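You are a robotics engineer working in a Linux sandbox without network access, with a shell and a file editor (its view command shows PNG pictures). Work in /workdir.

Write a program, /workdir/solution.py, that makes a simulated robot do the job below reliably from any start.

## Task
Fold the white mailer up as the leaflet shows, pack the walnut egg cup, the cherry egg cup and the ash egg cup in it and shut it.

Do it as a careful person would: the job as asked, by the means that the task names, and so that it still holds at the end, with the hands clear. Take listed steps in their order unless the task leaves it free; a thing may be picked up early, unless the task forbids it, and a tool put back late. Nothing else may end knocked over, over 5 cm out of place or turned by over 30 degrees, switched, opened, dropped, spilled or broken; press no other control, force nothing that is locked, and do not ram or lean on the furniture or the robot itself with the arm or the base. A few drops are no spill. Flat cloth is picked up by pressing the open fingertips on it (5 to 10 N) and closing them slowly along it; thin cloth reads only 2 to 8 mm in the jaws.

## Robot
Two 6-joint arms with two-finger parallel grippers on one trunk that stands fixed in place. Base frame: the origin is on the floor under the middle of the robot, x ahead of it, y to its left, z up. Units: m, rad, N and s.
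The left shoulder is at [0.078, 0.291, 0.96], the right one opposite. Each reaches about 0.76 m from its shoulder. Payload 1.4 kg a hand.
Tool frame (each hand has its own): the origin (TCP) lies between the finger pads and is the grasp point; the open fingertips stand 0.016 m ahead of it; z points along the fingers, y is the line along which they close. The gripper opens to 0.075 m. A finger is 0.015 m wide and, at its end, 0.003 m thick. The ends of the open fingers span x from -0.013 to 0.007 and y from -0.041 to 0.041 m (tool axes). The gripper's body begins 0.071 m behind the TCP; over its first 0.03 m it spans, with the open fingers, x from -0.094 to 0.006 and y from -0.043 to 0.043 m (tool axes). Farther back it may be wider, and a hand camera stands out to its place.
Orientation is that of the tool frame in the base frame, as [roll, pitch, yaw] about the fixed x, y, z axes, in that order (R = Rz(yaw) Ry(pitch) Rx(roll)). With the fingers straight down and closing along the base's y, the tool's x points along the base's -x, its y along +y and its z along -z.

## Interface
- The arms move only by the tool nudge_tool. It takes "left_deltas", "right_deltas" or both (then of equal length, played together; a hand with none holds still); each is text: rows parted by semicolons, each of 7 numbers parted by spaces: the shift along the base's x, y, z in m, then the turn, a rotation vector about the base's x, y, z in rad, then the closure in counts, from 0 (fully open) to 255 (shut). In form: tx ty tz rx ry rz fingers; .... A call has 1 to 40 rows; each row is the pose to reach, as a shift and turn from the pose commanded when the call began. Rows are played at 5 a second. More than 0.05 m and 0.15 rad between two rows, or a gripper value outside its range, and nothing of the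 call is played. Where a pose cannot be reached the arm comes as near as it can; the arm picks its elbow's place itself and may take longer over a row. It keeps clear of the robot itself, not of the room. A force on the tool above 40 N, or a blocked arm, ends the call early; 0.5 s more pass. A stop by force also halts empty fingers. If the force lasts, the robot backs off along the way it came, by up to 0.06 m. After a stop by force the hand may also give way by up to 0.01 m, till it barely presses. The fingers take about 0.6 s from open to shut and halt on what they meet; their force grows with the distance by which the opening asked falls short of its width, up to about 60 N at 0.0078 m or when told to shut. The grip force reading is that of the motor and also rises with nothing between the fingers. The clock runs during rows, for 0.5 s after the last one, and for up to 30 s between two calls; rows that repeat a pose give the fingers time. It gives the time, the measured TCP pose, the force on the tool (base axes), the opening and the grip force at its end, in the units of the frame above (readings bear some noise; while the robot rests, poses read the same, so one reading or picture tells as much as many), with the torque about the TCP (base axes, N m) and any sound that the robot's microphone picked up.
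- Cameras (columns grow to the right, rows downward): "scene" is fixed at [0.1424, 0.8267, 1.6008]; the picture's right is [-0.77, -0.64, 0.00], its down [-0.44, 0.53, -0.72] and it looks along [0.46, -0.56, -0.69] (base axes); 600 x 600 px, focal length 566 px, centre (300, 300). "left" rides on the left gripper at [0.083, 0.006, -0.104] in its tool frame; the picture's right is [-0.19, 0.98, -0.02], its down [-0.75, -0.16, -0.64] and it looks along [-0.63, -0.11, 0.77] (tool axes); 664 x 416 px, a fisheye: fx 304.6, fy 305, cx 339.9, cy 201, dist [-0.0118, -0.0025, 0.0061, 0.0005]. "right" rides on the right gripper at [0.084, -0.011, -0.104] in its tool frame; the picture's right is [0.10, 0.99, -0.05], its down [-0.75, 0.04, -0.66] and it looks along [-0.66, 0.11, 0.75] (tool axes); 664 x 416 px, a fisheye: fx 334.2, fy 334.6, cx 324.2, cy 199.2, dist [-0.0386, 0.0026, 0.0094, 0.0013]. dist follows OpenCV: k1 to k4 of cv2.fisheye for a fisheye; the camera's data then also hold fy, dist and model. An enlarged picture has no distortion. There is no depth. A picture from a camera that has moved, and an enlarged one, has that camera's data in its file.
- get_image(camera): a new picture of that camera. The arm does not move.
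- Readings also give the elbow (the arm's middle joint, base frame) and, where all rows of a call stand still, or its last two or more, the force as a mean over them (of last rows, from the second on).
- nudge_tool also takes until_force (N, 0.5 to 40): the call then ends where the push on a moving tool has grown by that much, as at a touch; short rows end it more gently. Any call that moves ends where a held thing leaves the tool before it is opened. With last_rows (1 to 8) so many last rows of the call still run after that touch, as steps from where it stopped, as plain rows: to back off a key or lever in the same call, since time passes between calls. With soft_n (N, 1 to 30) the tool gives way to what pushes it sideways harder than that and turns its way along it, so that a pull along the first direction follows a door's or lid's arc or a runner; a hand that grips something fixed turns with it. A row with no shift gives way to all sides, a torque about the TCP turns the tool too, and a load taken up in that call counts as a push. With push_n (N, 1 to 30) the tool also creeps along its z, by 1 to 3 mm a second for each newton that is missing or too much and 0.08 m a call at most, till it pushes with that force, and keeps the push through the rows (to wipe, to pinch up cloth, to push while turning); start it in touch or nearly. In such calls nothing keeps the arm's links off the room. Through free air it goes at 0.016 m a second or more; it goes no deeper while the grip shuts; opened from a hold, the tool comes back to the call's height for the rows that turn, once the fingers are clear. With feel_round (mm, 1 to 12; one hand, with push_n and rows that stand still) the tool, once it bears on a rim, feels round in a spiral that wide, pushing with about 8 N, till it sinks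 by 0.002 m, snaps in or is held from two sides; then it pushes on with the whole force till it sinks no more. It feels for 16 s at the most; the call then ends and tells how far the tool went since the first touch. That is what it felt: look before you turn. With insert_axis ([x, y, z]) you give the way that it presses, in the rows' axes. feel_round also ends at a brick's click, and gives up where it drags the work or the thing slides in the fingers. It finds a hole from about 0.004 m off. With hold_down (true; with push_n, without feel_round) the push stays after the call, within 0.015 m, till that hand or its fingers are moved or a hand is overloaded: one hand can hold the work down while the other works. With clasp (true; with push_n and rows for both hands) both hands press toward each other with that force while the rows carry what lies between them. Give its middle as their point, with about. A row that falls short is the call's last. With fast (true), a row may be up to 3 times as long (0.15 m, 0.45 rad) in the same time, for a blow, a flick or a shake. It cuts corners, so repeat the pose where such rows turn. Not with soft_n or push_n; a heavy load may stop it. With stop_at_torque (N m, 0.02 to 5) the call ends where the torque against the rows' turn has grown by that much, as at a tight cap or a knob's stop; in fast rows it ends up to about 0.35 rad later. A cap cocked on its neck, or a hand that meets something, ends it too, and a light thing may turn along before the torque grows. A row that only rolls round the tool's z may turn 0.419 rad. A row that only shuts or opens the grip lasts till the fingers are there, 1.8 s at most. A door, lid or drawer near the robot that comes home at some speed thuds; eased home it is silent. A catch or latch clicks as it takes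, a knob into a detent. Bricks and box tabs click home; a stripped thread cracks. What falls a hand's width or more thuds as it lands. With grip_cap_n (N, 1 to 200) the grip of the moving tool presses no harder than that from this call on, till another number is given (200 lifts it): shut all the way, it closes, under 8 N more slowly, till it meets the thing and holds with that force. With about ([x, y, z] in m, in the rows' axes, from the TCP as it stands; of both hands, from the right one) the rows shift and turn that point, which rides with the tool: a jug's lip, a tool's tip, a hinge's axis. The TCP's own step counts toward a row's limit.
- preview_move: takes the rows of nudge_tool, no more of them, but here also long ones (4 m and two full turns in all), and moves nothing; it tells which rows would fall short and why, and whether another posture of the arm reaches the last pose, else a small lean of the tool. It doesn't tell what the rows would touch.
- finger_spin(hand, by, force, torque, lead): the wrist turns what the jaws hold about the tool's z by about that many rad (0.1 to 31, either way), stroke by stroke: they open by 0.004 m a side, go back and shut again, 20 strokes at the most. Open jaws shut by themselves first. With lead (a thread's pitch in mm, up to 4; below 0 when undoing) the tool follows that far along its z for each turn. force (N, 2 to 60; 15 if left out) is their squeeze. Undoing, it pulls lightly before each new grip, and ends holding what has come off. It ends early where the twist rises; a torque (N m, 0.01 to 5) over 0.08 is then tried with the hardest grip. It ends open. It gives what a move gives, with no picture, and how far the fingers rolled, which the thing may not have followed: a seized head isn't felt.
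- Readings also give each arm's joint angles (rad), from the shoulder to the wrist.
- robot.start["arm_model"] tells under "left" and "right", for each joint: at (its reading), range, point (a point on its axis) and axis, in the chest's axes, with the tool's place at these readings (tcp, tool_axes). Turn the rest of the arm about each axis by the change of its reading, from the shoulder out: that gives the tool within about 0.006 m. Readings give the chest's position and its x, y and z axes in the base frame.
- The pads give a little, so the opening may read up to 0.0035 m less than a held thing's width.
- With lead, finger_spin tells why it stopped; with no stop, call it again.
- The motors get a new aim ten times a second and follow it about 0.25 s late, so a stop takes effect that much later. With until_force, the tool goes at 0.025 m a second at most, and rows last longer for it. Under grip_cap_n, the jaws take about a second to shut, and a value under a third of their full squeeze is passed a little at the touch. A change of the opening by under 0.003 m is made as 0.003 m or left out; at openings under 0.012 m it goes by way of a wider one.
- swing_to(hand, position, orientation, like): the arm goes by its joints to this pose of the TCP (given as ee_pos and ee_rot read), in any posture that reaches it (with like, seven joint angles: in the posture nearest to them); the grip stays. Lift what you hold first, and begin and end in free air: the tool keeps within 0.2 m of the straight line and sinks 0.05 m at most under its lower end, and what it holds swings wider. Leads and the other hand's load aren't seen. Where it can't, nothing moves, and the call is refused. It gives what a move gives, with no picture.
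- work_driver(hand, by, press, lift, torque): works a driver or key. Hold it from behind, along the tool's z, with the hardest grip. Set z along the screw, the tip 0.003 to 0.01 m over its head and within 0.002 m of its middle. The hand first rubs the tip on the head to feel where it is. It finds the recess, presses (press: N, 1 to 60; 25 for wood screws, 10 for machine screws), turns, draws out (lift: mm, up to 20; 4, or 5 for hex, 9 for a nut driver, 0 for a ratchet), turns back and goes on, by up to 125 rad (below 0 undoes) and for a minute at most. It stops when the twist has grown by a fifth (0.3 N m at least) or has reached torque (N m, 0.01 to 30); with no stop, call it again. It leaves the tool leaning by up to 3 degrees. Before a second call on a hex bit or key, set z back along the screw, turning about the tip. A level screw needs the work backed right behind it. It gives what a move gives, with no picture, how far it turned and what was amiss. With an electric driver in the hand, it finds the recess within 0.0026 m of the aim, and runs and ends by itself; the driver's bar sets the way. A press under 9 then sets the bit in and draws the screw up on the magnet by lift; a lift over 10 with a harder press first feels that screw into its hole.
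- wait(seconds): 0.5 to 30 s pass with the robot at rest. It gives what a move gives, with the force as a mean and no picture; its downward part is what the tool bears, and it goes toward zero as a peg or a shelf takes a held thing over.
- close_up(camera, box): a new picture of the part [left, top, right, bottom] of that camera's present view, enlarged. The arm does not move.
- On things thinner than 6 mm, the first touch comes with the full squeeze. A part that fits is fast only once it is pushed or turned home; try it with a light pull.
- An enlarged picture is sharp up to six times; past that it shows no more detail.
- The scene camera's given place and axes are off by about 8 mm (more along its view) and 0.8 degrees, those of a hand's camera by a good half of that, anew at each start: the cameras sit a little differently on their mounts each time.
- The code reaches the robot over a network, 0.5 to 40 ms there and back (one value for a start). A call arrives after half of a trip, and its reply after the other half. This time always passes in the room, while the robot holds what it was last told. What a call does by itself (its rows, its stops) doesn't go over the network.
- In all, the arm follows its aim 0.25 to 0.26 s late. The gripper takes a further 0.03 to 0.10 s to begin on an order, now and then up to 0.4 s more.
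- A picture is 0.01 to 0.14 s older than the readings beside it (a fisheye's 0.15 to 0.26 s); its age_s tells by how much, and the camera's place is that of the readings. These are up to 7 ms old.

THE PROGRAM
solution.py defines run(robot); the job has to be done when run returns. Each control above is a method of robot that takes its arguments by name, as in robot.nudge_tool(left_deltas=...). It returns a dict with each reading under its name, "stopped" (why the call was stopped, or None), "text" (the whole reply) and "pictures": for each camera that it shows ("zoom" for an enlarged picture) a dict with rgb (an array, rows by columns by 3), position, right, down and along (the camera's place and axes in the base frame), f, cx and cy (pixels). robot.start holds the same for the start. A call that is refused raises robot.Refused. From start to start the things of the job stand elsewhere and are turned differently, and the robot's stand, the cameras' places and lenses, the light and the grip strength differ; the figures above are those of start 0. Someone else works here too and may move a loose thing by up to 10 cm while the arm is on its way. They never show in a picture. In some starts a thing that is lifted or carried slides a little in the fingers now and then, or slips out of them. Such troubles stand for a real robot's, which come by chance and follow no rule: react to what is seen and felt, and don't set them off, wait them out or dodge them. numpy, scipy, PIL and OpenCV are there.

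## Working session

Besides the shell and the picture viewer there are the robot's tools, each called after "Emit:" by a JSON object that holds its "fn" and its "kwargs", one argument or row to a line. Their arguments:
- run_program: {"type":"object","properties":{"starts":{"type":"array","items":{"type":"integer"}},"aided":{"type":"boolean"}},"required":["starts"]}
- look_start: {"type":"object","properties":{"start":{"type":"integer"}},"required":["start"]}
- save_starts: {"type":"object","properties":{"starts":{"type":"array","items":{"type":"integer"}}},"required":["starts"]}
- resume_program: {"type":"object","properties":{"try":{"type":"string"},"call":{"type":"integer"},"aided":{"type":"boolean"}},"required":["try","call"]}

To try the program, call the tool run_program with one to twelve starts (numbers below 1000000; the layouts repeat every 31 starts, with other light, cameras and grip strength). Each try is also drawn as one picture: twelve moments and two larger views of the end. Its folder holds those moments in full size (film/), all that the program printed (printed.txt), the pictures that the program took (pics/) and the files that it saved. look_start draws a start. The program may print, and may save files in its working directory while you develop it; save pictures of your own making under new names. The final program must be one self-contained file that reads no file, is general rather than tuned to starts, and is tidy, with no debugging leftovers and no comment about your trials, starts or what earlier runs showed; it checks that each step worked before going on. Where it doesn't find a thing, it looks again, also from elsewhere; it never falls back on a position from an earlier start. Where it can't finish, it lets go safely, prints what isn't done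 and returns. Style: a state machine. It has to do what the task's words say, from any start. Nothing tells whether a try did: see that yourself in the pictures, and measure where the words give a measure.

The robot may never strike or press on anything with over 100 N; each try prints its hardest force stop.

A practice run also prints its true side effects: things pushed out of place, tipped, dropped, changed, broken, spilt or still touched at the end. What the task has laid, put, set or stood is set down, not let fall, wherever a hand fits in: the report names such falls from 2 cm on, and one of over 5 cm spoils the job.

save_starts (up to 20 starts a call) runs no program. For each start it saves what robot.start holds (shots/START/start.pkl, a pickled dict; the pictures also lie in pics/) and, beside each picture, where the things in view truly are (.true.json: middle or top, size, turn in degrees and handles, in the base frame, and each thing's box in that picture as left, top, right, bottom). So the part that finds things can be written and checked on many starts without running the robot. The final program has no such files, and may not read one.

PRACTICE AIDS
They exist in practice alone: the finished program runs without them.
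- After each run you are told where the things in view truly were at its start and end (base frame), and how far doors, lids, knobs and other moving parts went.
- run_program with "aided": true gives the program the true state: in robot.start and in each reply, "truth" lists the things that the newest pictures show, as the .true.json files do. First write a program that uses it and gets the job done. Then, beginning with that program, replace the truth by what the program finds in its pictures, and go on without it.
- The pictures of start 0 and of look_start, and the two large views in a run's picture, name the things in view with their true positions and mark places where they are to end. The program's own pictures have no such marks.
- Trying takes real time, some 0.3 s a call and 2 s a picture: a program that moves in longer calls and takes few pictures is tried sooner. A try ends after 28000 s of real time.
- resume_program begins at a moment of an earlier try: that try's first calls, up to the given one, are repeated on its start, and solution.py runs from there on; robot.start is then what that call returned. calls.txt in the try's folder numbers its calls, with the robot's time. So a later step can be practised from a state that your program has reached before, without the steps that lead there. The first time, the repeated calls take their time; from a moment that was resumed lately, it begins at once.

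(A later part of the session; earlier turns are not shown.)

```bash
cd /workdir && cat src/70_job.py src/90_run.py
```

```text
# ---------------------------------------------------------------- the job

class Job(Porter):
    """A state machine: each state looks whether its step is done, else works at it once; it gives the next state."""
    STEPS = {"find_mailer": 3, "survey": 4, "clear_cups": 10, "fold_front": 8, "fold_back": 6, "fold_ears": 12,
             "fold_walls": 12, "fold_wings": 18, "fold_tuck": 10, "pack": 18, "shut": 7, "check_lid": 7, "leave": 3}
    CUP_SPOTS = np.array([(-45, -6, CARD), (0, 22, CARD), (45, -6, CARD)])

    def __init__(self, robot):
        super().__init__(robot)
        self.calibrated, self.tries = set(), Counter()

    def work(self, state="find_mailer"):
        troubled = False
        while state != "done":
            self.tries[state] += 1
            if self.tries[state] > self.STEPS[state]:
                return self.give_up(state)
            try:
                if troubled:
                    self.recover()
                state, troubled = getattr(self, state)(), False
            except Exception as trouble:
                print(f"{state}: {trouble}")
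                troubled = True
        print("The mailer is folded, packed and shut.")

    def free_hands(self, look=False):
        for side in list(self.holding)[::-1]:
            arm = self.arms[side]
            if arm.laden and arm.opening > 20:
                self.travel(side, self.taken_from[0], 0)
                self.set_down(side, self.taken_from[1])
            arm.laden = False
            self.let_go(side)
        if look:
            self.locate("scene")
        for side in SIDES * 2:
            with contextlib.suppress(Trouble):
                self.park(side)

    def recover(self):
        self.doubt.update(dict.fromkeys(set().union(*self.rivals), 25))
        if self.bench:
            self.free_hands(look=not self.caution)
        if not self.caution:
            self.inspect("right")
            self.search_cups()

    def give_up(self, state):
            if self.bench:
                self.free_hands()
        steps = list(self.STEPS)
        print("Not done:", ", ".join(step.replace("_", " ") for step in steps[steps.index(state):]))

    def work_frames(self):
        """Places between the arms, with the lid pointing away from the robot or a little to its left."""
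        return [self.on_table(y, depth, yaw) for yaw, depths in ((-90, (100, 84, 120)), (-62, (125, 109, 145, 96, 84)))
                for y in (40, 80, 0, 115, -40) for depth in depths]

    def lid_frames(self):
        """The same places, first those that suit packing and shutting."""
        return sorted(self.work_frames(),
                      key=lambda frame: (-round(Mailer(frame).yaw()), frame[0, 3] > 487, abs(frame[1, 3] + 10)))

    def begin(self, task, gap=0, reach=48):
        self.make_room(self.work_frames(), task)
        return self.prepare(task, gap, reach)

    def find_mailer(self):
        self.belief = Belief()
        view = self.view("scene")
        self.mailer, self.album = Mailer(find_blank(view, range(680, 820, 30))[1]), []
        self.belief.put(self.mailer.frame)
        fit = self.fit("scene", view)
        self.bench = Bench([view], self.mailer.frame)
        self.free_hands()
        return "survey" if fit else "find_mailer"

    def map_bench(self):
        for view, camera in self.album:
            view.camera = self.mailer.frame @ camera
        self.bench = Bench([view for view, _ in self.album], self.mailer.frame)

    def survey(self):
        self.map_bench()
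        for side in SIDES:
            if side not in self.calibrated:
                self.calibrate(side)
                self.calibrated.add(side)
        self.free_hands()
        self.look("scene")
        self.map_bench()
        self.caution = 0
        self.search_cups()
        return "clear_cups"

    def calibrate_mount(self, side):
        """Finds the hand camera's true place from its own fingertips, seen against the blank."""
        arm = self.arms[side]
        tips = np.array([[6, s * (OPEN / 2 + 0.8), 16] for s in (-1, 1)])

        def worth(view, q):
            eye = view.camera[:3, 3]
            pixels = view.project(apply(arm.chain.forward(q)[0], tips))
            around = (pixels[:, None] + np.mgrid[-50:51:20, -50:51:20].reshape(2, -1).T).reshape(-1, 2)
            on_card = np.isfinite(cast(self.mailer.placements(), eye, view.rays(around)).min(0))
            return on_card.mean() - 0.01 * np.linalg.norm(q - arm.q)

        for _ in range(4):
            self.vantage(side, apply(self.mailer.frame, 20 * Y), worth, (230, 330), 50)
            view = self.view(side)
            pixels = [find_fingertip(view, p) for p in apply(arm.tool(), tips)]
            if all(p is not None for p in pixels):
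                fit = least_squares(lambda d: (view.project(apply(arm.tool(), tips - d)) - pixels).ravel(), np.zeros(3))
                if np.abs(fit.fun).max() < 2.5 and np.linalg.norm(fit.x) < 32:
                    arm.mount = shifted(arm.mount, fit.x)
                    view.camera = arm.tool() @ arm.mount
                    return view
        raise Trouble(f"the {side} camera doesn't show the fingertips")

    def calibrate(self, side):
        arm = self.arms[side]
        self.park(OTHER[side])
        good = bool(self.fit(side, self.calibrate_mount(side)))

        def worth(view, q):
            spread = self.belief.expect(side, arm.chain.sensitivity(q), arm.chain.forward(q)[0][:3, 3])[1]
            return np.linalg.slogdet(spread)[1] + min(len(Outline(view, self.mailer).index), 330) / 15

        for _ in range(9):
            self.vantage(side, apply(self.mailer.frame, 20 * Y), worth, (200, 350))
            good += bool(self.look(side))
            if good == 5:
                return
        raise Trouble(f"the {side} camera doesn't show the mailer")

    def clear_cups(self):
        """Sets the cups aside, where the hands won't meet them while they fold."""
        for foot in sorted(self.cups, key=lambda foot: foot[1]):
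            if -335 < foot[1] < 480 and self.set_aside(foot):
                return "clear_cups"
        return "fold_front"

    def set_aside(self, foot):
        spots = [self.on_table(y, max(70, self.bench.depth(np.array([370, y, 0]))) + more)[:3, 3]
                 for y in (-400, -485, -570, 540) for more in (0, 85, 170)]
        spots = [spot for spot in spots if spot[0] < 610 and self.bench.clearance(spot) > 70
                 and all(np.linalg.norm(spot - other) > 78 for other in self.cups)]
        return self.move_cup(foot, sorted(spots, key=lambda spot: np.linalg.norm(spot - foot)), 20)

    def fold_front(self):
        angle, side = self.mailer.angles["front"], "right"
        if angle > 84 - max(self.tries["fold_front"] - 4, 0):
            return "fold_back"
        yaw = np.degrees(np.arctan2(-self.bench.inward[0], self.bench.inward[1]))
        frames = [self.on_table(y, depth, yaw) for y in range(-100, 400, 15) for depth in (88, 80, 96)]
        frames.sort(key=lambda frame: abs(frame[1, 3] - self.mailer.frame[1, 3]) / 20
                    - min(self.leeway(Mailer(frame)), 35) + abs(self.bench.depth(frame[:3, 3]) - 88))
        tasks = [self.fork_task(side)] * int(angle < 30) + [self.front_task(side)]
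        self.make_room(frames[:30], *tasks)
        keys = self.prepare(tasks[0])
        if angle < 30:
            self.intend({"front": 56}, 24)
            self.follow(side, keys)
        else:
            self.intend({"front": 86}, 12)
            self.expect({f"{end} front ear": -15 for end in SIDES}, 10)
            self.follow(side, keys)
            self.move(side, keys[-1].way._replace(force=-8 * Z))
            self.wait(20)
            self.follow(side, keys[:3:-1])
        self.inspect(side)
        return "fold_front"

    def fold_back(self):
        side = "right"
        if self.mailer.angles["back"] > 70 - 2 * self.tries["fold_back"]:
            return "fold_ears"
        tasks = self.back_tasks(side)
        frames = [self.on_table(y, depth, yaw) for yaw in (-110, -100, -120) for depth in (55, 75, 35)
                  for y in sorted(range(10, 260, 40), key=lambda y: abs(y - self.mailer.frame[1, 3]))]
        self.make_room(frames, *tasks)
        keys = self.prepare(tasks[0], 36, 60)
        if tasks[0].roll:
            self.lift_wing(side, keys, *tasks)
        else:
            self.follow(side, keys[:7])
        self.check_pinch(side)
        self.expect({"back": 77}, 25)
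        self.expect({"lid": -20, side + " wing": -5}, 9)
        self.follow(side, keys[7:12])
        self.wait(15)
        self.follow(side, keys[12:13])
        self.inspect(side)
        return "fold_back"

    def lift_wing(self, side, keys, taking, swinging):
        """The other hand rolls the blank so that the jaws can take the wing, and then holds the blank down."""
        helper = OTHER[side]
        press = self.later_hold(swinging)
        held = self.arms[helper].aimed()
        self.move(helper, self.rolling(helper, held, taking.roll))
        try:
            self.follow(side, keys[:6])
        finally:
            self.play({helper: self.arms[helper].rows([Way(held)]), side: self.arms[side].rows([keys[6].way])})
        self.intend({"back": 12, "lid": 4, side + " wing": 14}, 5)
        self.hold(helper, swinging.brace, press)

    def fold_ears(self):
        for side, wall in itertools.product(SIDES, ("front", "back")):
            name = f"{side} {wall} ear"
            if self.mailer.angles[name] < 80:
                keys = self.begin(self.ear_task(side, wall), 0, 70)
                self.intend({name: 90}, 36)
                self.follow(side, keys)
                self.wait(10)
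                self.follow(side, keys[:3:-1])
                self.inspect(side, "back")
                return "fold_ears"
        return "fold_walls"

    def fold_walls(self):
        if len(self.seated) == 2:
            return "fold_wings"
        side = "left" if "right" in self.seated else "right"
        outer, top, inner = (self.mailer.angles[name] for name in side_wall(side))
        if outer > 78 and top + inner > 160:
            self.tries[side + " wall"] += 1
            (self.press_wall if self.tries[side + " wall"] % 2 else self.stroke_wall)(side)
        elif self.seated or 85 < self.mailer.angles["front"] < 95:
            self.wipe_wall(side)
        else:
            self.set_front(OTHER[side])
            return "fold_walls"
        if self.heard.count("click") >= 2:
            self.seated.add(side)
            self.expect(self.locked(), LOCKED)
            self.rivals = []
        self.inspect(side, "front", "back")
        return "fold_walls"

    def set_front(self, side):
        keys = self.begin(self.upright_task(side, 92), 36)
        self.intend({"front": 88}, 6)
        self.follow(side, keys)
        self.wait(10)
        self.inspect(side)

    def wipe_wall(self, side):
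        task, helper = self.wall_task(side, not self.seated), OTHER[side]
        keys = self.begin(task, 70, 80)
        self.heard, self.tries[side + " wall"] = "", 0
        self.intend_wall(side)
        if task.roll:
            held, push = self.arms[helper].aimed(), self.arms[helper].push
            self.follow(side, keys[:2])
            self.move(helper, self.rolling(helper, held, task.roll))
            self.follow(side, keys[2:4])
            self.move(helper, Way(held), Way(held, force=push))
        self.follow(side, keys[4 if task.roll else 0:])
        self.rock_wall(side)

    def intend_wall(self, side):
        """The next motion should leave a side wall doubled, but it may spring open."""
        self.rivals = [{}, side_wall(side, 51, 45, 55)]
        self.intend(side_wall(side), 12)
        self.doubt[side + " top"] = 1

    def pinch_wall(self, side):
        """The jaws close gently on the doubled wall and the other hand leaves; gives the tool's pose."""
        tool = self.arms[side].tool()
        for gap in (12, 8.5):
            self.move(side, *[Way(tool, gap)] * 4)
        self.move(side, *[Way(tool)] * 4, grip_cap_n=5)
        self.park(OTHER[side])
        return self.arms[side].tool()

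    def stroke_wall(self, side):
        """The jaws slide down the doubled wall, which draws tabs that stand beside their slots into them."""
        keys = self.begin(self.straddle_task(side), 70, 80)
        self.intend_wall(side)
        self.follow(side, keys[:2])
        tool = self.pinch_wall(side)
        for force in (8, 12, 16, 20, 24):
            if (tool - self.arms[side].tool())[2, 3] < 10:
                self.move(side, Way(shifted(tool, -force / 2 * Z), force=-force * Z, pace=4))
        self.belief.loosen(8, 2)

    def rock_wall(self, side):
        """The jaws rock the doubled wall inward, which leads the tabs into their slots."""
        tool = self.pinch_wall(side)
        for tilt in (4, 8, 12, 0, 12, 0):
            rocked = about(apply(tool, TIP), turn(self.mailer.frame[:3, 1], -SIGN[side] * tilt))
            self.move(side, Way(rocked @ tool, force=-4 * Z))
        self.belief.loosen(8, 2)

    def press_wall(self, side):
        keys = self.begin(self.seat_task(side), 0, 10)
        self.intend_wall(side)
        self.follow(side, keys + keys[1::-1])

    def fold_wings(self):
        for side in SIDES:
            name = side + " wing"
            if self.mailer.angles[name] < 42:
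                self.twist(side, self.begin(self.wing_task(side), 32), name)
            elif self.mailer.angles[name] < 86:
                self.tries[name] += 1
                keys = self.begin(self.squeeze_task(side, min(154 + 6 * self.tries[name], 166)), 0, 50)
                self.intend({name: 92}, 14)
                self.follow(side, keys[:6])
                self.wait(10)
                self.follow(side, keys[6:-1])
                self.inspect(side, "lid")
            else:
                continue
            return "fold_wings"
        return "fold_tuck"

    def twist(self, side, keys, name):
        self.intend({"lid": keys[-1].mailer.angles["lid"]}, 12)
        self.intend({name: 61}, 22)
        self.follow(side, keys[:-2])
        self.wait(5)
        self.check_pinch(side)
        self.follow(side, keys[-2:-1])
        self.doubt.update({name: 3, "lid": 7})
        self.rivals = []
        self.inspect(side, "lid")

    def fold_tuck(self):
        """Also bends the lid back, as the hand that shuts it needs."""
        if self.mailer.angles["tuck"] > 50 and self.mailer.angles["lid"] < min(self.tries["fold_tuck"], 6) - 20:
            self.packed = []  # Cups that are inside already may have slid, so they are looked for anew.
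            return "pack"
        self.twist("right", self.begin(self.tuck_task("right"), 32), "tuck")
        return "fold_tuck"

    def pack(self):
        if not self.packed:
            self.make_room(self.lid_frames(), self.shut_task("left"))
        self.search_cups()
        if not self.cups:
            self.inspect("right", "lid", "left wing", "right wing")
            return "shut" if min(self.mailer.angles[side + " wing"] for side in SIDES) > 83 else "fold_wings"
        cups = sorted(self.cups, key=lambda foot: (not self.mailer.holds(foot, 20), self.shade(foot)))
        if not any(map(self.pack_cup, cups)) and not any(map(self.set_aside, cups)):
            raise Trouble("no hand can take up an egg cup")
        return "pack"

    def pack_cup(self, foot):
        """A cup that stands inside, but close to a wall, is shifted if there is room for that."""
        spot, crowded = self.cup_spot(foot)
        if not self.mailer.holds(foot, 20):
            side = "left" if foot[1] > 200 else "right"
            self.make_room(self.lid_frames(), self.cup_task(side, spot), enough=self.TIGHT)
            return self.move_cup(foot, [apply(self.mailer.frame, spot)], 72)
        if crowded or not self.move_cup(foot, [apply(self.mailer.frame, spot)], 72, 2):
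            self.forget_cup(foot)
            self.packed.append(apply(invert(self.mailer.frame), foot))
        return True

    def cup_spot(self, foot):
        """A cup's spot in the mailer, shifted away from the cups that stand there; and whether they crowd it."""
        others = self.packed + [apply(invert(self.mailer.frame), other) for other in self.cups if other is not foot]
        spot = max(self.CUP_SPOTS, key=lambda spot: min([30] + [np.linalg.norm(spot - other) for other in others]))
        for other in others * 3:
            away = (spot - other) * [1, 1, 0]
            spot = np.clip(spot + unit(away) * max(50 - np.linalg.norm(away), 0), (-50, -9, 0), (50, 27, CARD))
        return spot, any(np.linalg.norm(spot - other) < 46 for other in others)

    def shut(self):
        side, tuck = "left", self.mailer.angles["tuck"]
        if self.mailer.angles["lid"] > 70:
            return "check_lid"
        if self.mailer.angles["lid"] > -10:
            return "fold_tuck"
        self.make_room(self.lid_frames(), self.shut_task(side))
        arm, keys = self.arms[side], self.prepare(self.shut_task(side), OPEN, 100)
        for part in (keys[:9], keys[9:12], keys[12:14]):
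            self.intend({"lid": 0.6 * part[-1].mailer.angles["lid"] - 24, "tuck": tuck + 5}, 10)
            self.follow(side, part, grip_cap_n=8)
            if arm.astray() > 15 or arm.opening > arm.gap + 6:
                print("shut: the lid doesn't follow the jaws")
                self.follow(side, self.releasing(side, self.holding[side][0][0]))
                self.free_hands()
                self.inspect(side, "lid", "tuck")
                return "fold_tuck"
            self.park(OTHER[side])
        self.expect({"lid": 40}, 25)
        self.press_lid(side, keys[14:])
        return "check_lid"

    def press_lid(self, side, keys):
        self.follow(side, keys)
        self.wait(15)
        tool, gap = self.arms[side].tool(), self.arms[side].gap
        self.move(side, Way(tool, gap), Way(shifted(tool, 70 * Z), gap))

    def check_lid(self):
        side, shut = "left", dict.fromkeys(moving("lid"), 90)
        if not any(self.looks_shut(side, shut) for _ in range(2)):
            self.rivals = [shut]
            self.expect(shut | {"tuck": 65}, 10)
            self.expect({"lid": 15}, 28)
            self.inspect(side)
            return "shut"
        if self.mailer.angles["lid"] > 89 - 2 * self.tries["check_lid"]:
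            return "leave"
        self.press_lid(side, self.begin(self.lid_task(side)))
        return "check_lid"

    def looks_shut(self, side, shut):
        """Whether a shut box fits a view from above, with plain card where the cups would show."""
        top = level(np.mgrid[-70:71:7, -42:43:7].reshape(2, -1).T, WALL)

        def worth(view, q):
            rise = unit(apply(invert(self.mailer.frame), view.camera[:3, 3]) - top.mean(0))
            shown = view.shows(apply(self.mailer.frame, top * [1.4, 1.5, 1]))
            return 2 * shown.mean() - abs(rise[2] - 0.8) - 0.2 * rise[1]

        self.vantage(side, apply(self.mailer.frame, top.mean(0)), worth, (250, 350))
        mailer, view, self.rivals = self.mailer, self.view(side), []
        self.expect(shut, LOCKED)
        self.doubt["lid"] = 5
        if self.fit(side, view, TOUCHED):
            points = apply(self.mailer.frame, top)
            dark, pale = np.percentile(view.sample(view.pale, view.project(points))[view.shows(points)], [4, 85])
            if dark > 0.6 * pale and self.mailer.angles["lid"] > 70:
                return True
        self.mailer = self.mailer.folded(mailer.angles)
        return False

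    def leave(self):
        for side in SIDES:
            self.park(side)
        return "done"


def run(robot):
    Job(robot).work()
```

```bash
cd /workdir && cat src/68_tasks.py src/69_porter.py
```

```text
class Tasks(Moves):
    """Each fold as a motion with its options, and the ways to hold the mailer meanwhile."""
    TRAY_HOLDS = [("front", {"front": 94}, (x, -95), heading, -1, 7)
                  for x, heading in ((45, 135), (35, 145), (45, 125))]

    def presses(self, *spots):
        return [(spot, toward, lean, camera) for lean in (25, 38, 12) for spot in spots for toward in (30, 0, 65)
                for camera in (90, 45, 135)]

    def carry_task(self, side, frames):
        def motion(heading):
            lifted = [shifted(frame, 4 * Z) for frame in [self.mailer.frame, *frames]]
            states = [Mailer(frame, self.mailer.angles) for frame in [self.mailer.frame, *lifted, frames[-1]]]
            keys = self.pinching(side, "front", states, (45, -82), heading, -1)
            return keys + [withdrawn(keys[-1], 48)]

        return Task(side, motion, [(110,), (125,), (140,), (90,)])

    def fork_task(self, side):
        s = SIGN[side]
        options = [(s * 50, s * toward, tilt * toward, lean, 118)
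                   for lean in (14, 11, 9) for toward in (1, -1) for tilt in (15, 30)]
        return Task(side, self.forking, options, self.pressing, self.presses((50, -15), (70, 10)))

    def front_task(self, side):
        def motion(lean, back):
            r, angles = attitude(side, 0, lean, 0), np.linspace(max(self.mailer.angles["front"] - 15, 35), 165, 9)
            return self.sweeping("front", (SIGN[side] * 60, -100), angles, turn(X, back) @ r, turn(X, 12) @ r)

        options = [(lean, back) for back in (12, 4, -4) for lean in (25, 35, 15)]
        return Task(side, motion, options, self.pressing, self.presses((50, 25), (70, 35)))

    def back_tasks(self, side):
        """While the wing of a flat blank is taken, the front wall is held; while the wall is swung, the flat card."""
        options = [(spot, heading, *wing) for wing in ((15, 0, -15), (15, 5, -8))
                   for spot, heading in (((95, 190), 195), ((95, 190), 180), ((90, 165), 195))]
        task = Task(side, functools.partial(self.swinging, side), options, self.pressing, self.presses((130, -20)))
        if self.mailer.angles["back"] >= 20:
            return [task]
        pinches = [("front", {}, (45, -80), heading, -1, 0) for heading in (110, 125, 140)]
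        return [task._replace(brace=self.clamping, holds=pinches, roll=12, during=slice(7)),
                task._replace(during=slice(6, None))]

    def ear_task(self, side, wall):
        name = f"{side} {wall} ear"

        def motion(first, last):
            spot = SIGN[side] * 130, 76 if wall == "back" else -72
            angles = np.linspace(self.mailer.angles[name] - 20 - min(self.doubt[name], 10), 155, 7)
            return self.sweeping(name, spot, angles, attitude(side, *first), attitude(side, *last))

        options = {"front": [((toward, 30, camera), (20, 32, 80)) for camera in (10, 30) for toward in (40, 20, 0)],
                   "back": [((25, 52, 118), (75, 40, 95)), ((25, 52, 118), (55, 36, 95)),
                            ((15, 42, 100), (40, 33, 95))]}
        holds = [("front", {"front": 76}, (45, -92), heading, -1, 4) for heading in (110, 125, 135)]
        return Task(side, motion, options[wall], self.clamping, holds)

    def upright_task(self, side, goal):
        options = [("front", {"front": goal}, (45, -92), heading, -1, 5) for heading in (110, 125, 135)]
        return Task(side, functools.partial(self.clamping, side), options)

    def wall_task(self, side, first):
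        other = OTHER[side]
        holds = [(other + " outer", {}, (112, 0), heading, 1, 8) for heading in (160, 145, 175)]
        if first:
            ear = other + " back ear"
            holds = [(ear, {"back": 90, ear: 90}, (122, 93), heading, 1, 8) for heading in (235, 225, 245)]
        return Task(side, functools.partial(self.wiping, side), [(20,), (10,), (30,)], self.clamping, holds,
                    0 if self.sprung(side) else 11)

    def straddle_task(self, side):
        return Task(side, functools.partial(self.straddling, side), [(20,), (10,), (30,)])

    def seat_task(self, side):
        options = [(lean, tilt) for lean in (52, 45) for tilt in (15, 25, 5)]
        return Task(side, functools.partial(self.seating, side), options)

    def wing_task(self, side):
        path = [(8, 0), (8, 30), (8, 60), (8, 90), (8, 115), (4, 62)]
        motion = functools.partial(self.twisting, side, side + " wing", path, (106, 188))
        return Task(side, motion, [(225,), (210,), (240,)], self.clamping, self.TRAY_HOLDS)

    def squeeze_task(self, side, goal):
        options = [(heading, lean, flip) for lean in (10, 0, -10) for heading in (210, 225, 195) for flip in (1, -1)]
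        return Task(side, functools.partial(self.squeezing, side, goal), options, self.clamping, self.TRAY_HOLDS)

    def tuck_task(self, side):
        """Under a lid that leans forward there is no room to hold the front wall, so a side wall is pressed down."""
        path = [(0, 20), (-25, 60), (-45, 95), (-60, 115), (-33, 62)]
        hold = self.clamping, self.TRAY_HOLDS
        if self.mailer.angles["lid"] > 7:
            hold = self.seating, [(lean, tilt, -42) for lean in (52, 60, 45) for tilt in (15, 0, -15)]
        motion = functools.partial(self.twisting, side, "tuck", path, (25, 252))
        return Task(side, motion, [(225,), (240,), (255,)], *hold)

    def cup_task(self, side, spot):
        def motion(roll, lean):
            return self.gripping(apply(self.mailer.frame, spot), roll, lean, 56)

        return Task(side, motion, [(roll, lean) for lean in (24, 36, 12) for roll in range(0, 360, 15)])

    def lid_task(self, side):
        def motion(lean):
            r = attitude(side, 0, lean, 90)
            keys = self.sweeping("lid", (0, 205), np.linspace(self.mailer.angles["lid"] - 5, 90, 3), r, r)
            keys.append(keys[-1]._replace(way=keys[-1].way._replace(force=-7 * Z)))
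            return [key._replace(touching=NAMES) for key in keys]

        return Task(side, motion, [(15,), (30,)])

    def shut_task(self, side):
        def motion(tilt, back):
            return self.catching(side, tilt, back) + self.shutting(side, tilt)

        return Task(side, motion, [(45, -36), (45, -30), (52, -30)], self.clamping, self.TRAY_HOLDS, 0, slice(9))


# ---------------------------------------------------------------- moving things about

class Porter(Tasks):
    """Brings the mailer to where a task has room, and finds and carries the cups."""
    DRAG_SPOTS = [(0, 20), (0, 85), (0, -72), (0, 170), (0, 248),
                  *mirrored([(103, 185), (176, 0), (118, 0), (112, 82), (112, -72)])]

    def __init__(self, robot):
        super().__init__(robot)
        self.last_cup, self.taken_from, self.shades = None, None, []

    def leeway(self, mailer, shifts=np.zeros(3)):
        """How far a mailer stays from the things on the table and from tipping over its edge."""
        points = place(mailer.placements(), EDGE_PANEL[::4], EDGE_POINT[::4]) + shifts[..., None, :]
        free = self.bench.clearance(points)
        for foot in self.cups:
            free = np.minimum(free, np.linalg.norm((points - foot)[..., :2], axis=-1) - 30)
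        return np.minimum(free.min(-1), self.bench.depth(points.mean(-2)) - 50)

    def best_place(self, frames, tasks):
        """The first of the frames in which all tasks have room, else the roomiest; and its margin."""
        mailer, best = self.mailer, (self.TIGHT, None)
        for frame in frames:
            self.mailer, margin = Mailer(frame, mailer.angles), 99
            if frame is mailer.frame or self.leeway(self.mailer) > 12:
                for task in tasks:
                    margin = min(margin, self.arrange(task).margin) if margin > best[0] else margin
                best = (margin, frame) if margin > best[0] else best
                if best[0] > 3:
                    break
        self.mailer = mailer
        return best

    def path(self, goal):
        """Frames in which the mailer passes the things on the table on its way to a goal."""
        start, frames, aside = self.mailer.frame, [], np.zeros(3)
        middle = apply(invert(start), place(self.mailer.placements(), EDGE_PANEL, EDGE_POINT).mean(0))
        shift, angle = apply(goal, middle) - apply(start, middle), np.degrees(difference(goal, start)[5])
        count = int(np.ceil(max(abs(angle) / 6, np.linalg.norm(shift) / 15, 1)))
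        shifts = level(np.mgrid[-160:161:8, -160:161:8].reshape(2, -1).T, 0)
        ends = [self.leeway(Mailer(frame, self.mailer.angles)) for frame in (start, goal)]
        for k in range(1, count):
            frame = shifted(about(apply(start, middle), turn(Z, angle * k / count)) @ start, shift * k / count)
            need = min(20, ends[0] + 5 * k, ends[1] + 5 * (count - k))
            lack = np.maximum(need - self.leeway(Mailer(frame, self.mailer.angles), shifts), 0)
            aside = shifts[np.argmin(8 * lack + np.linalg.norm(shifts - aside * (1 - 1 / (count - k + 1)), axis=1))]
            frames.append(shifted(frame, aside))
        return frames + [goal]

    def on_table(self, y, depth, yaw=0.0):
        """The frame that lies a depth behind the table's edge."""
        x = (depth - self.bench.depth(y * Y)) / self.bench.inward[0]
        return pose([x, y, self.mailer.frame[2, 3]], turn(Z, yaw))

    def make_room(self, frames, *tasks, enough=1):
        """Moves the mailer toward one of the frames until the tasks have room, or no hand can move it farther."""
        if self.best_place([self.mailer.frame], tasks)[0] > enough:
            return
        goal = self.best_place([self.mailer.frame, *frames], tasks)[1]
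        for _ in range(14):
            if goal is None:
                raise Trouble("there is no place for the next fold")
            if goal is self.mailer.frame:
                return
            if not self.is_at(goal):
                side = (self.drag if self.mailer.angles["front"] < 30 else self.carry)(self.path(goal))
                if side is None:
                    return
                self.inspect(side)
            if self.best_place([self.mailer.frame], tasks)[0] > (self.TIGHT if self.is_at(goal) else enough):
                return
            if self.is_at(goal):
                frames = [frame for frame in frames if frame is not goal]
                goal = self.best_place(frames, tasks)[1]
        raise Trouble("the mailer doesn't get to its place")

    def is_at(self, frame):
        return np.linalg.norm(difference(frame, self.mailer.frame) * [1, 1, 0, 0, 0, 150]) < 7

    def drag_plans(self, frames, sides):
        """Plans for one hand, or for two that press far apart, to slide the blank through the frames; or None."""
        def spot_plans(side):
            motion = functools.partial(self.dragging, side, frames)
            return [plan for spot in self.DRAG_SPOTS
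                    for plan in self.plans(side, motion, [(spot, 15), (spot, 30), (spot, 42)]) if plan.margin > 2]

        def apart(team):
            return np.linalg.norm(np.subtract(team[0].option[0], team[-1].option[0]))

        def clear(first, second):
            return all(ball_gap(a, b) > 20 for a, b in zip(first.swept, second.swept))

        for team in sorted(itertools.product(*map(spot_plans, sides)), key=apart, reverse=True):
            if len(team) == 1 or apart(team) > 220 and clear(*team):
                return dict(zip(sides, team))
        return None

    def drag(self, frames):
        """Slides the flat blank through as many of the frames as the hands can; gives a hand used.

        One hand alone can't turn it."""
        start = self.mailer.frame
        unturned = [pose(frame[:3, 3], start[:3, :3]) for frame in frames]
        for sides, count in itertools.product((SIDES, ["left"], ["right"]), (7, 5, 3, 2, 1)):
            way = [start] + (frames if sides is SIDES else unturned)[:count]
            plans = self.drag_plans(way, sides)
            if plans:
                break
        else:
            return None
        ways = {}
        for side, plan in plans.items():
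            self.let_go(OTHER[side])
            if not ways and ball_gap(self.arms[OTHER[side]].balls(), np.vstack(plan.swept)) < 30:
                self.park(OTHER[side])
            self.let_go(side)
            self.approach(side, plan.q, 0)
            ways[side] = [key.way for key in self.dragging(side, way, *plan.option)]
        self.holding = {side: (None, 0, 60) for side in sides}
        self.play({side: self.arms[side].rows(ways[side][:4]) for side in sides})
        self.play({side: self.arms[side].rows(ways[side][4:], 2) for side in sides})
        self.rests_at(way[-1], 15, 6)
        self.play({side: self.arms[side].rows([Way(self.arms[side].tool())], 4) for side in sides})
        for side in sides:
            self.let_go(side)
        return sides[-1]

    def carry(self, frames):
        """A hand carries the mailer by its front wall through as many of the frames as it can; gives that hand."""
        for share, side in itertools.product((1, 0.6, 0.3), SIDES[::-1]):
            way = frames[:int(np.ceil(share * len(frames)))]
            task = self.carry_task(side, way)
            if self.arrange(task).margin > 0:
                keys = self.prepare(task, 36)
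                self.follow(side, keys[:-1])
                self.rests_at(way[-1], 6, 3)
                return side
        return None

    def search_cups(self):
        """Looks over the table, first where a cup was last seen, until all three are accounted for."""
        likely = self.mailer.frame[1, 3] - 330 if self.last_cup is None else self.last_cup[1]
        cells = np.array([self.on_table(y, depth)[:3, 3] for y in range(-700, 600, 40) for depth in range(20, 400, 40)])
        unseen = np.exp(-np.abs(cells[:, 1] - likely) / 200 - self.bench.depth(cells) / 400)
        unseen *= self.bench.clearance(cells) > 10
        neighbours = np.linalg.norm(cells[:, None] - cells, axis=2) < 130

        def shown(view):
            return view.shows(cells[:, None] + CUP_RIM).all(1) & (unit(view.camera[:3, 3] - cells)[:, 2] > 0.7)

        for _ in range(12):
            if len(self.cups + self.packed) == 3:
                return
            target = cells[np.argmax(neighbours @ unseen)]
            side = "left" if target[1] > 200 else "right"
            try:
                self.vantage(side, target, lambda view, q: unseen @ shown(view), (260, 360))
            except Trouble:
                unseen *= np.linalg.norm(cells - target, axis=1) > 100
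                continue
            view = self.view(side)
            unseen *= np.where(shown(view), 0.08, 1)
            for foot in self.cups_near(view, target, 300):
                self.note_cup(foot)
        raise Trouble("not all egg cups were found")

    def note_cup(self, foot):
        if len(self.cups + self.packed) < 3 and ball_gap(CUP_BALLS + [*foot, 0], self.cup_balls()) > -14:
            if self.mailer.holds(foot):
                self.packed.append(apply(invert(self.mailer.frame), foot))
            else:
                self.cups.append(foot)

    def cups_near(self, view, point, reach):
        feet = [foot for clearness, foot in find_cups(view, self.bench, point - reach - 30, point + reach + 30)
                if clearness > 0.57 and np.linalg.norm((foot - point)[:2]) < reach]
        self.shades += [(foot, cup_shade(view, foot)) for foot in feet]
        return feet

    def shade(self, foot):
        """The shade of the cup that was last seen at a place."""
        return min(self.shades[::-1], key=lambda seen: max(np.linalg.norm(seen[0] - foot), 25))[1]

    def cup_plans(self, side, foot, spots):
        """The roomiest way to take up a cup and set it on one of the spots, the hand leaning the same at both."""
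        best, rolls = Team(-99, None, None), sorted(range(0, 360, 15), key=lambda roll: abs(roll - 180))
        for lean in (12, 24, 36, 0, 48, 54):
            if best.margin > (5 if lean < 40 else 0):
                break
            takes = [(foot, roll, lean, gap) for gap in (OPEN, 54) for roll in rolls]
            puts = [(spot, roll, lean, 56) for spot in spots for roll in rolls]
            for take in self.plans(side, self.gripping, takes):
                for put in self.plans(side, self.gripping, puts):
                    best = max(best, Team(min(take.margin, put.margin), take, put), key=lambda team: team.margin)
        return best

    def forget_cup(self, foot):
        self.cups = [other for other in self.cups if other is not foot]

    def move_cup(self, foot, spots, lift, least=Hands.TIGHT):
        """Carries a cup, lifted by so much, to one of the spots and sees it stand there; tells whether a hand can."""
        self.forget_cup(foot)
        for side in SIDES[::-1]:
            margin, take, put = self.cup_plans(side, foot, spots)
            if margin > least:
                break
        else:
            self.cups.append(foot)
            return False
        arm, spot, (self.last_cup, roll, lean, gap) = self.arms[side], put.option[0], take.option
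        self.park(OTHER[side])
        self.let_go(side)
        self.overlook(side, foot, roll)
        keys = self.gripping(self.sight_cup(side, foot), roll, lean, gap)
        self.travel(side, arm.chain.inverse(keys[0].way.pose, take.q)[0], gap)
        self.settle(side)
        self.holding[side], self.taken_from = (None, OPEN, 60), (take.q, keys[-1].way.pose)
        self.follow(side, keys)
        self.move(side, Way(keys[-1].way.pose))
        self.check_grip(side)
        self.move(side, Way(shifted(keys[-1].way.pose, lift * Z)))
        self.check_grip(side)
        tool = self.gripping(*put.option)[-1].way.pose
        self.travel(side, arm.chain.inverse(shifted(tool, lift * Z), put.q)[0], 0)
        self.settle(side)
        if self.mailer.holds(spot):
            frame = self.mailer.frame
            self.approach(side, arm.aim, 0)
            tool, spot = self.mailer.frame @ invert(frame) @ tool, apply(self.mailer.frame @ invert(frame), spot)
        self.check_grip(side)
        self.set_down(side, tool)
        if lean > 36:
            self.overlook(side, spot, put.option[1])
        self.note_cup((spot + self.sight_cup(side, spot)) / 2)
        return True

    def overlook(self, side, foot, roll):
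        """Takes a hand over a cup, as upright as it can be, since a steep view tells a place best."""
        def worth(view, q):
            return view.shows(foot + CUP_RIM).mean() + unit(view.camera[:3, 3] - foot)[2]

        plans = self.plans(side, lambda lean: self.gripping(foot, roll, lean, OPEN)[:1], [(-10,), (0,), (12,), (24,)])
        if plans:
            self.travel(side, plans[0].q, OPEN)
            self.settle(side)
        else:
            self.vantage(side, foot, worth, (200, 330))

    def sight_cup(self, side, foot):
        self.last_cup = foot
        for seen in self.cups_near(self.view(side), foot, 20):
            return seen
        raise Trouble("an egg cup isn't where it should be")

    def check_grip(self, side):
        arm = self.arms[side]
        arm.laden = 28 < arm.opening < 50
        if not arm.laden:
            raise Trouble("no egg cup is in the jaws")

    def set_down(self, side, tool):
        """Where the cup's foot catches on another cup, it is lowered a little farther from that."""
        arm = self.arms[side]
        for _ in range(3):
            self.move(side, Way(shifted(tool, 28 * Z), pace=10))
            away = min((apply(tool, PAD) - self.cup_balls()[:, :3]) * [1, 1, 0], key=np.linalg.norm, default=99 * X)
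            if (arm.tool() - arm.aimed())[2, 3] < 8 or np.linalg.norm(away) > 65:
                break
            tool = shifted(tool, 6 * unit(away))
            self.move(side, Way(shifted(tool, 55 * Z)))
        self.move(side, Way(shifted(tool, 15 * Z), pace=10), Way(tool, pace=5), Way(tool, force=-3 * Z))
        tool, gap = arm.tool(), arm.opening + 14
        above = shifted(tool, 70 * Z)
        self.move(side, Way(tool), Way(tool, gap), Way(tool, gap), Way(tool @ pose(-20 * Z), gap), Way(above, gap),
                  Way(above, OPEN))
        arm.laden = False
        del self.holding[side]
```

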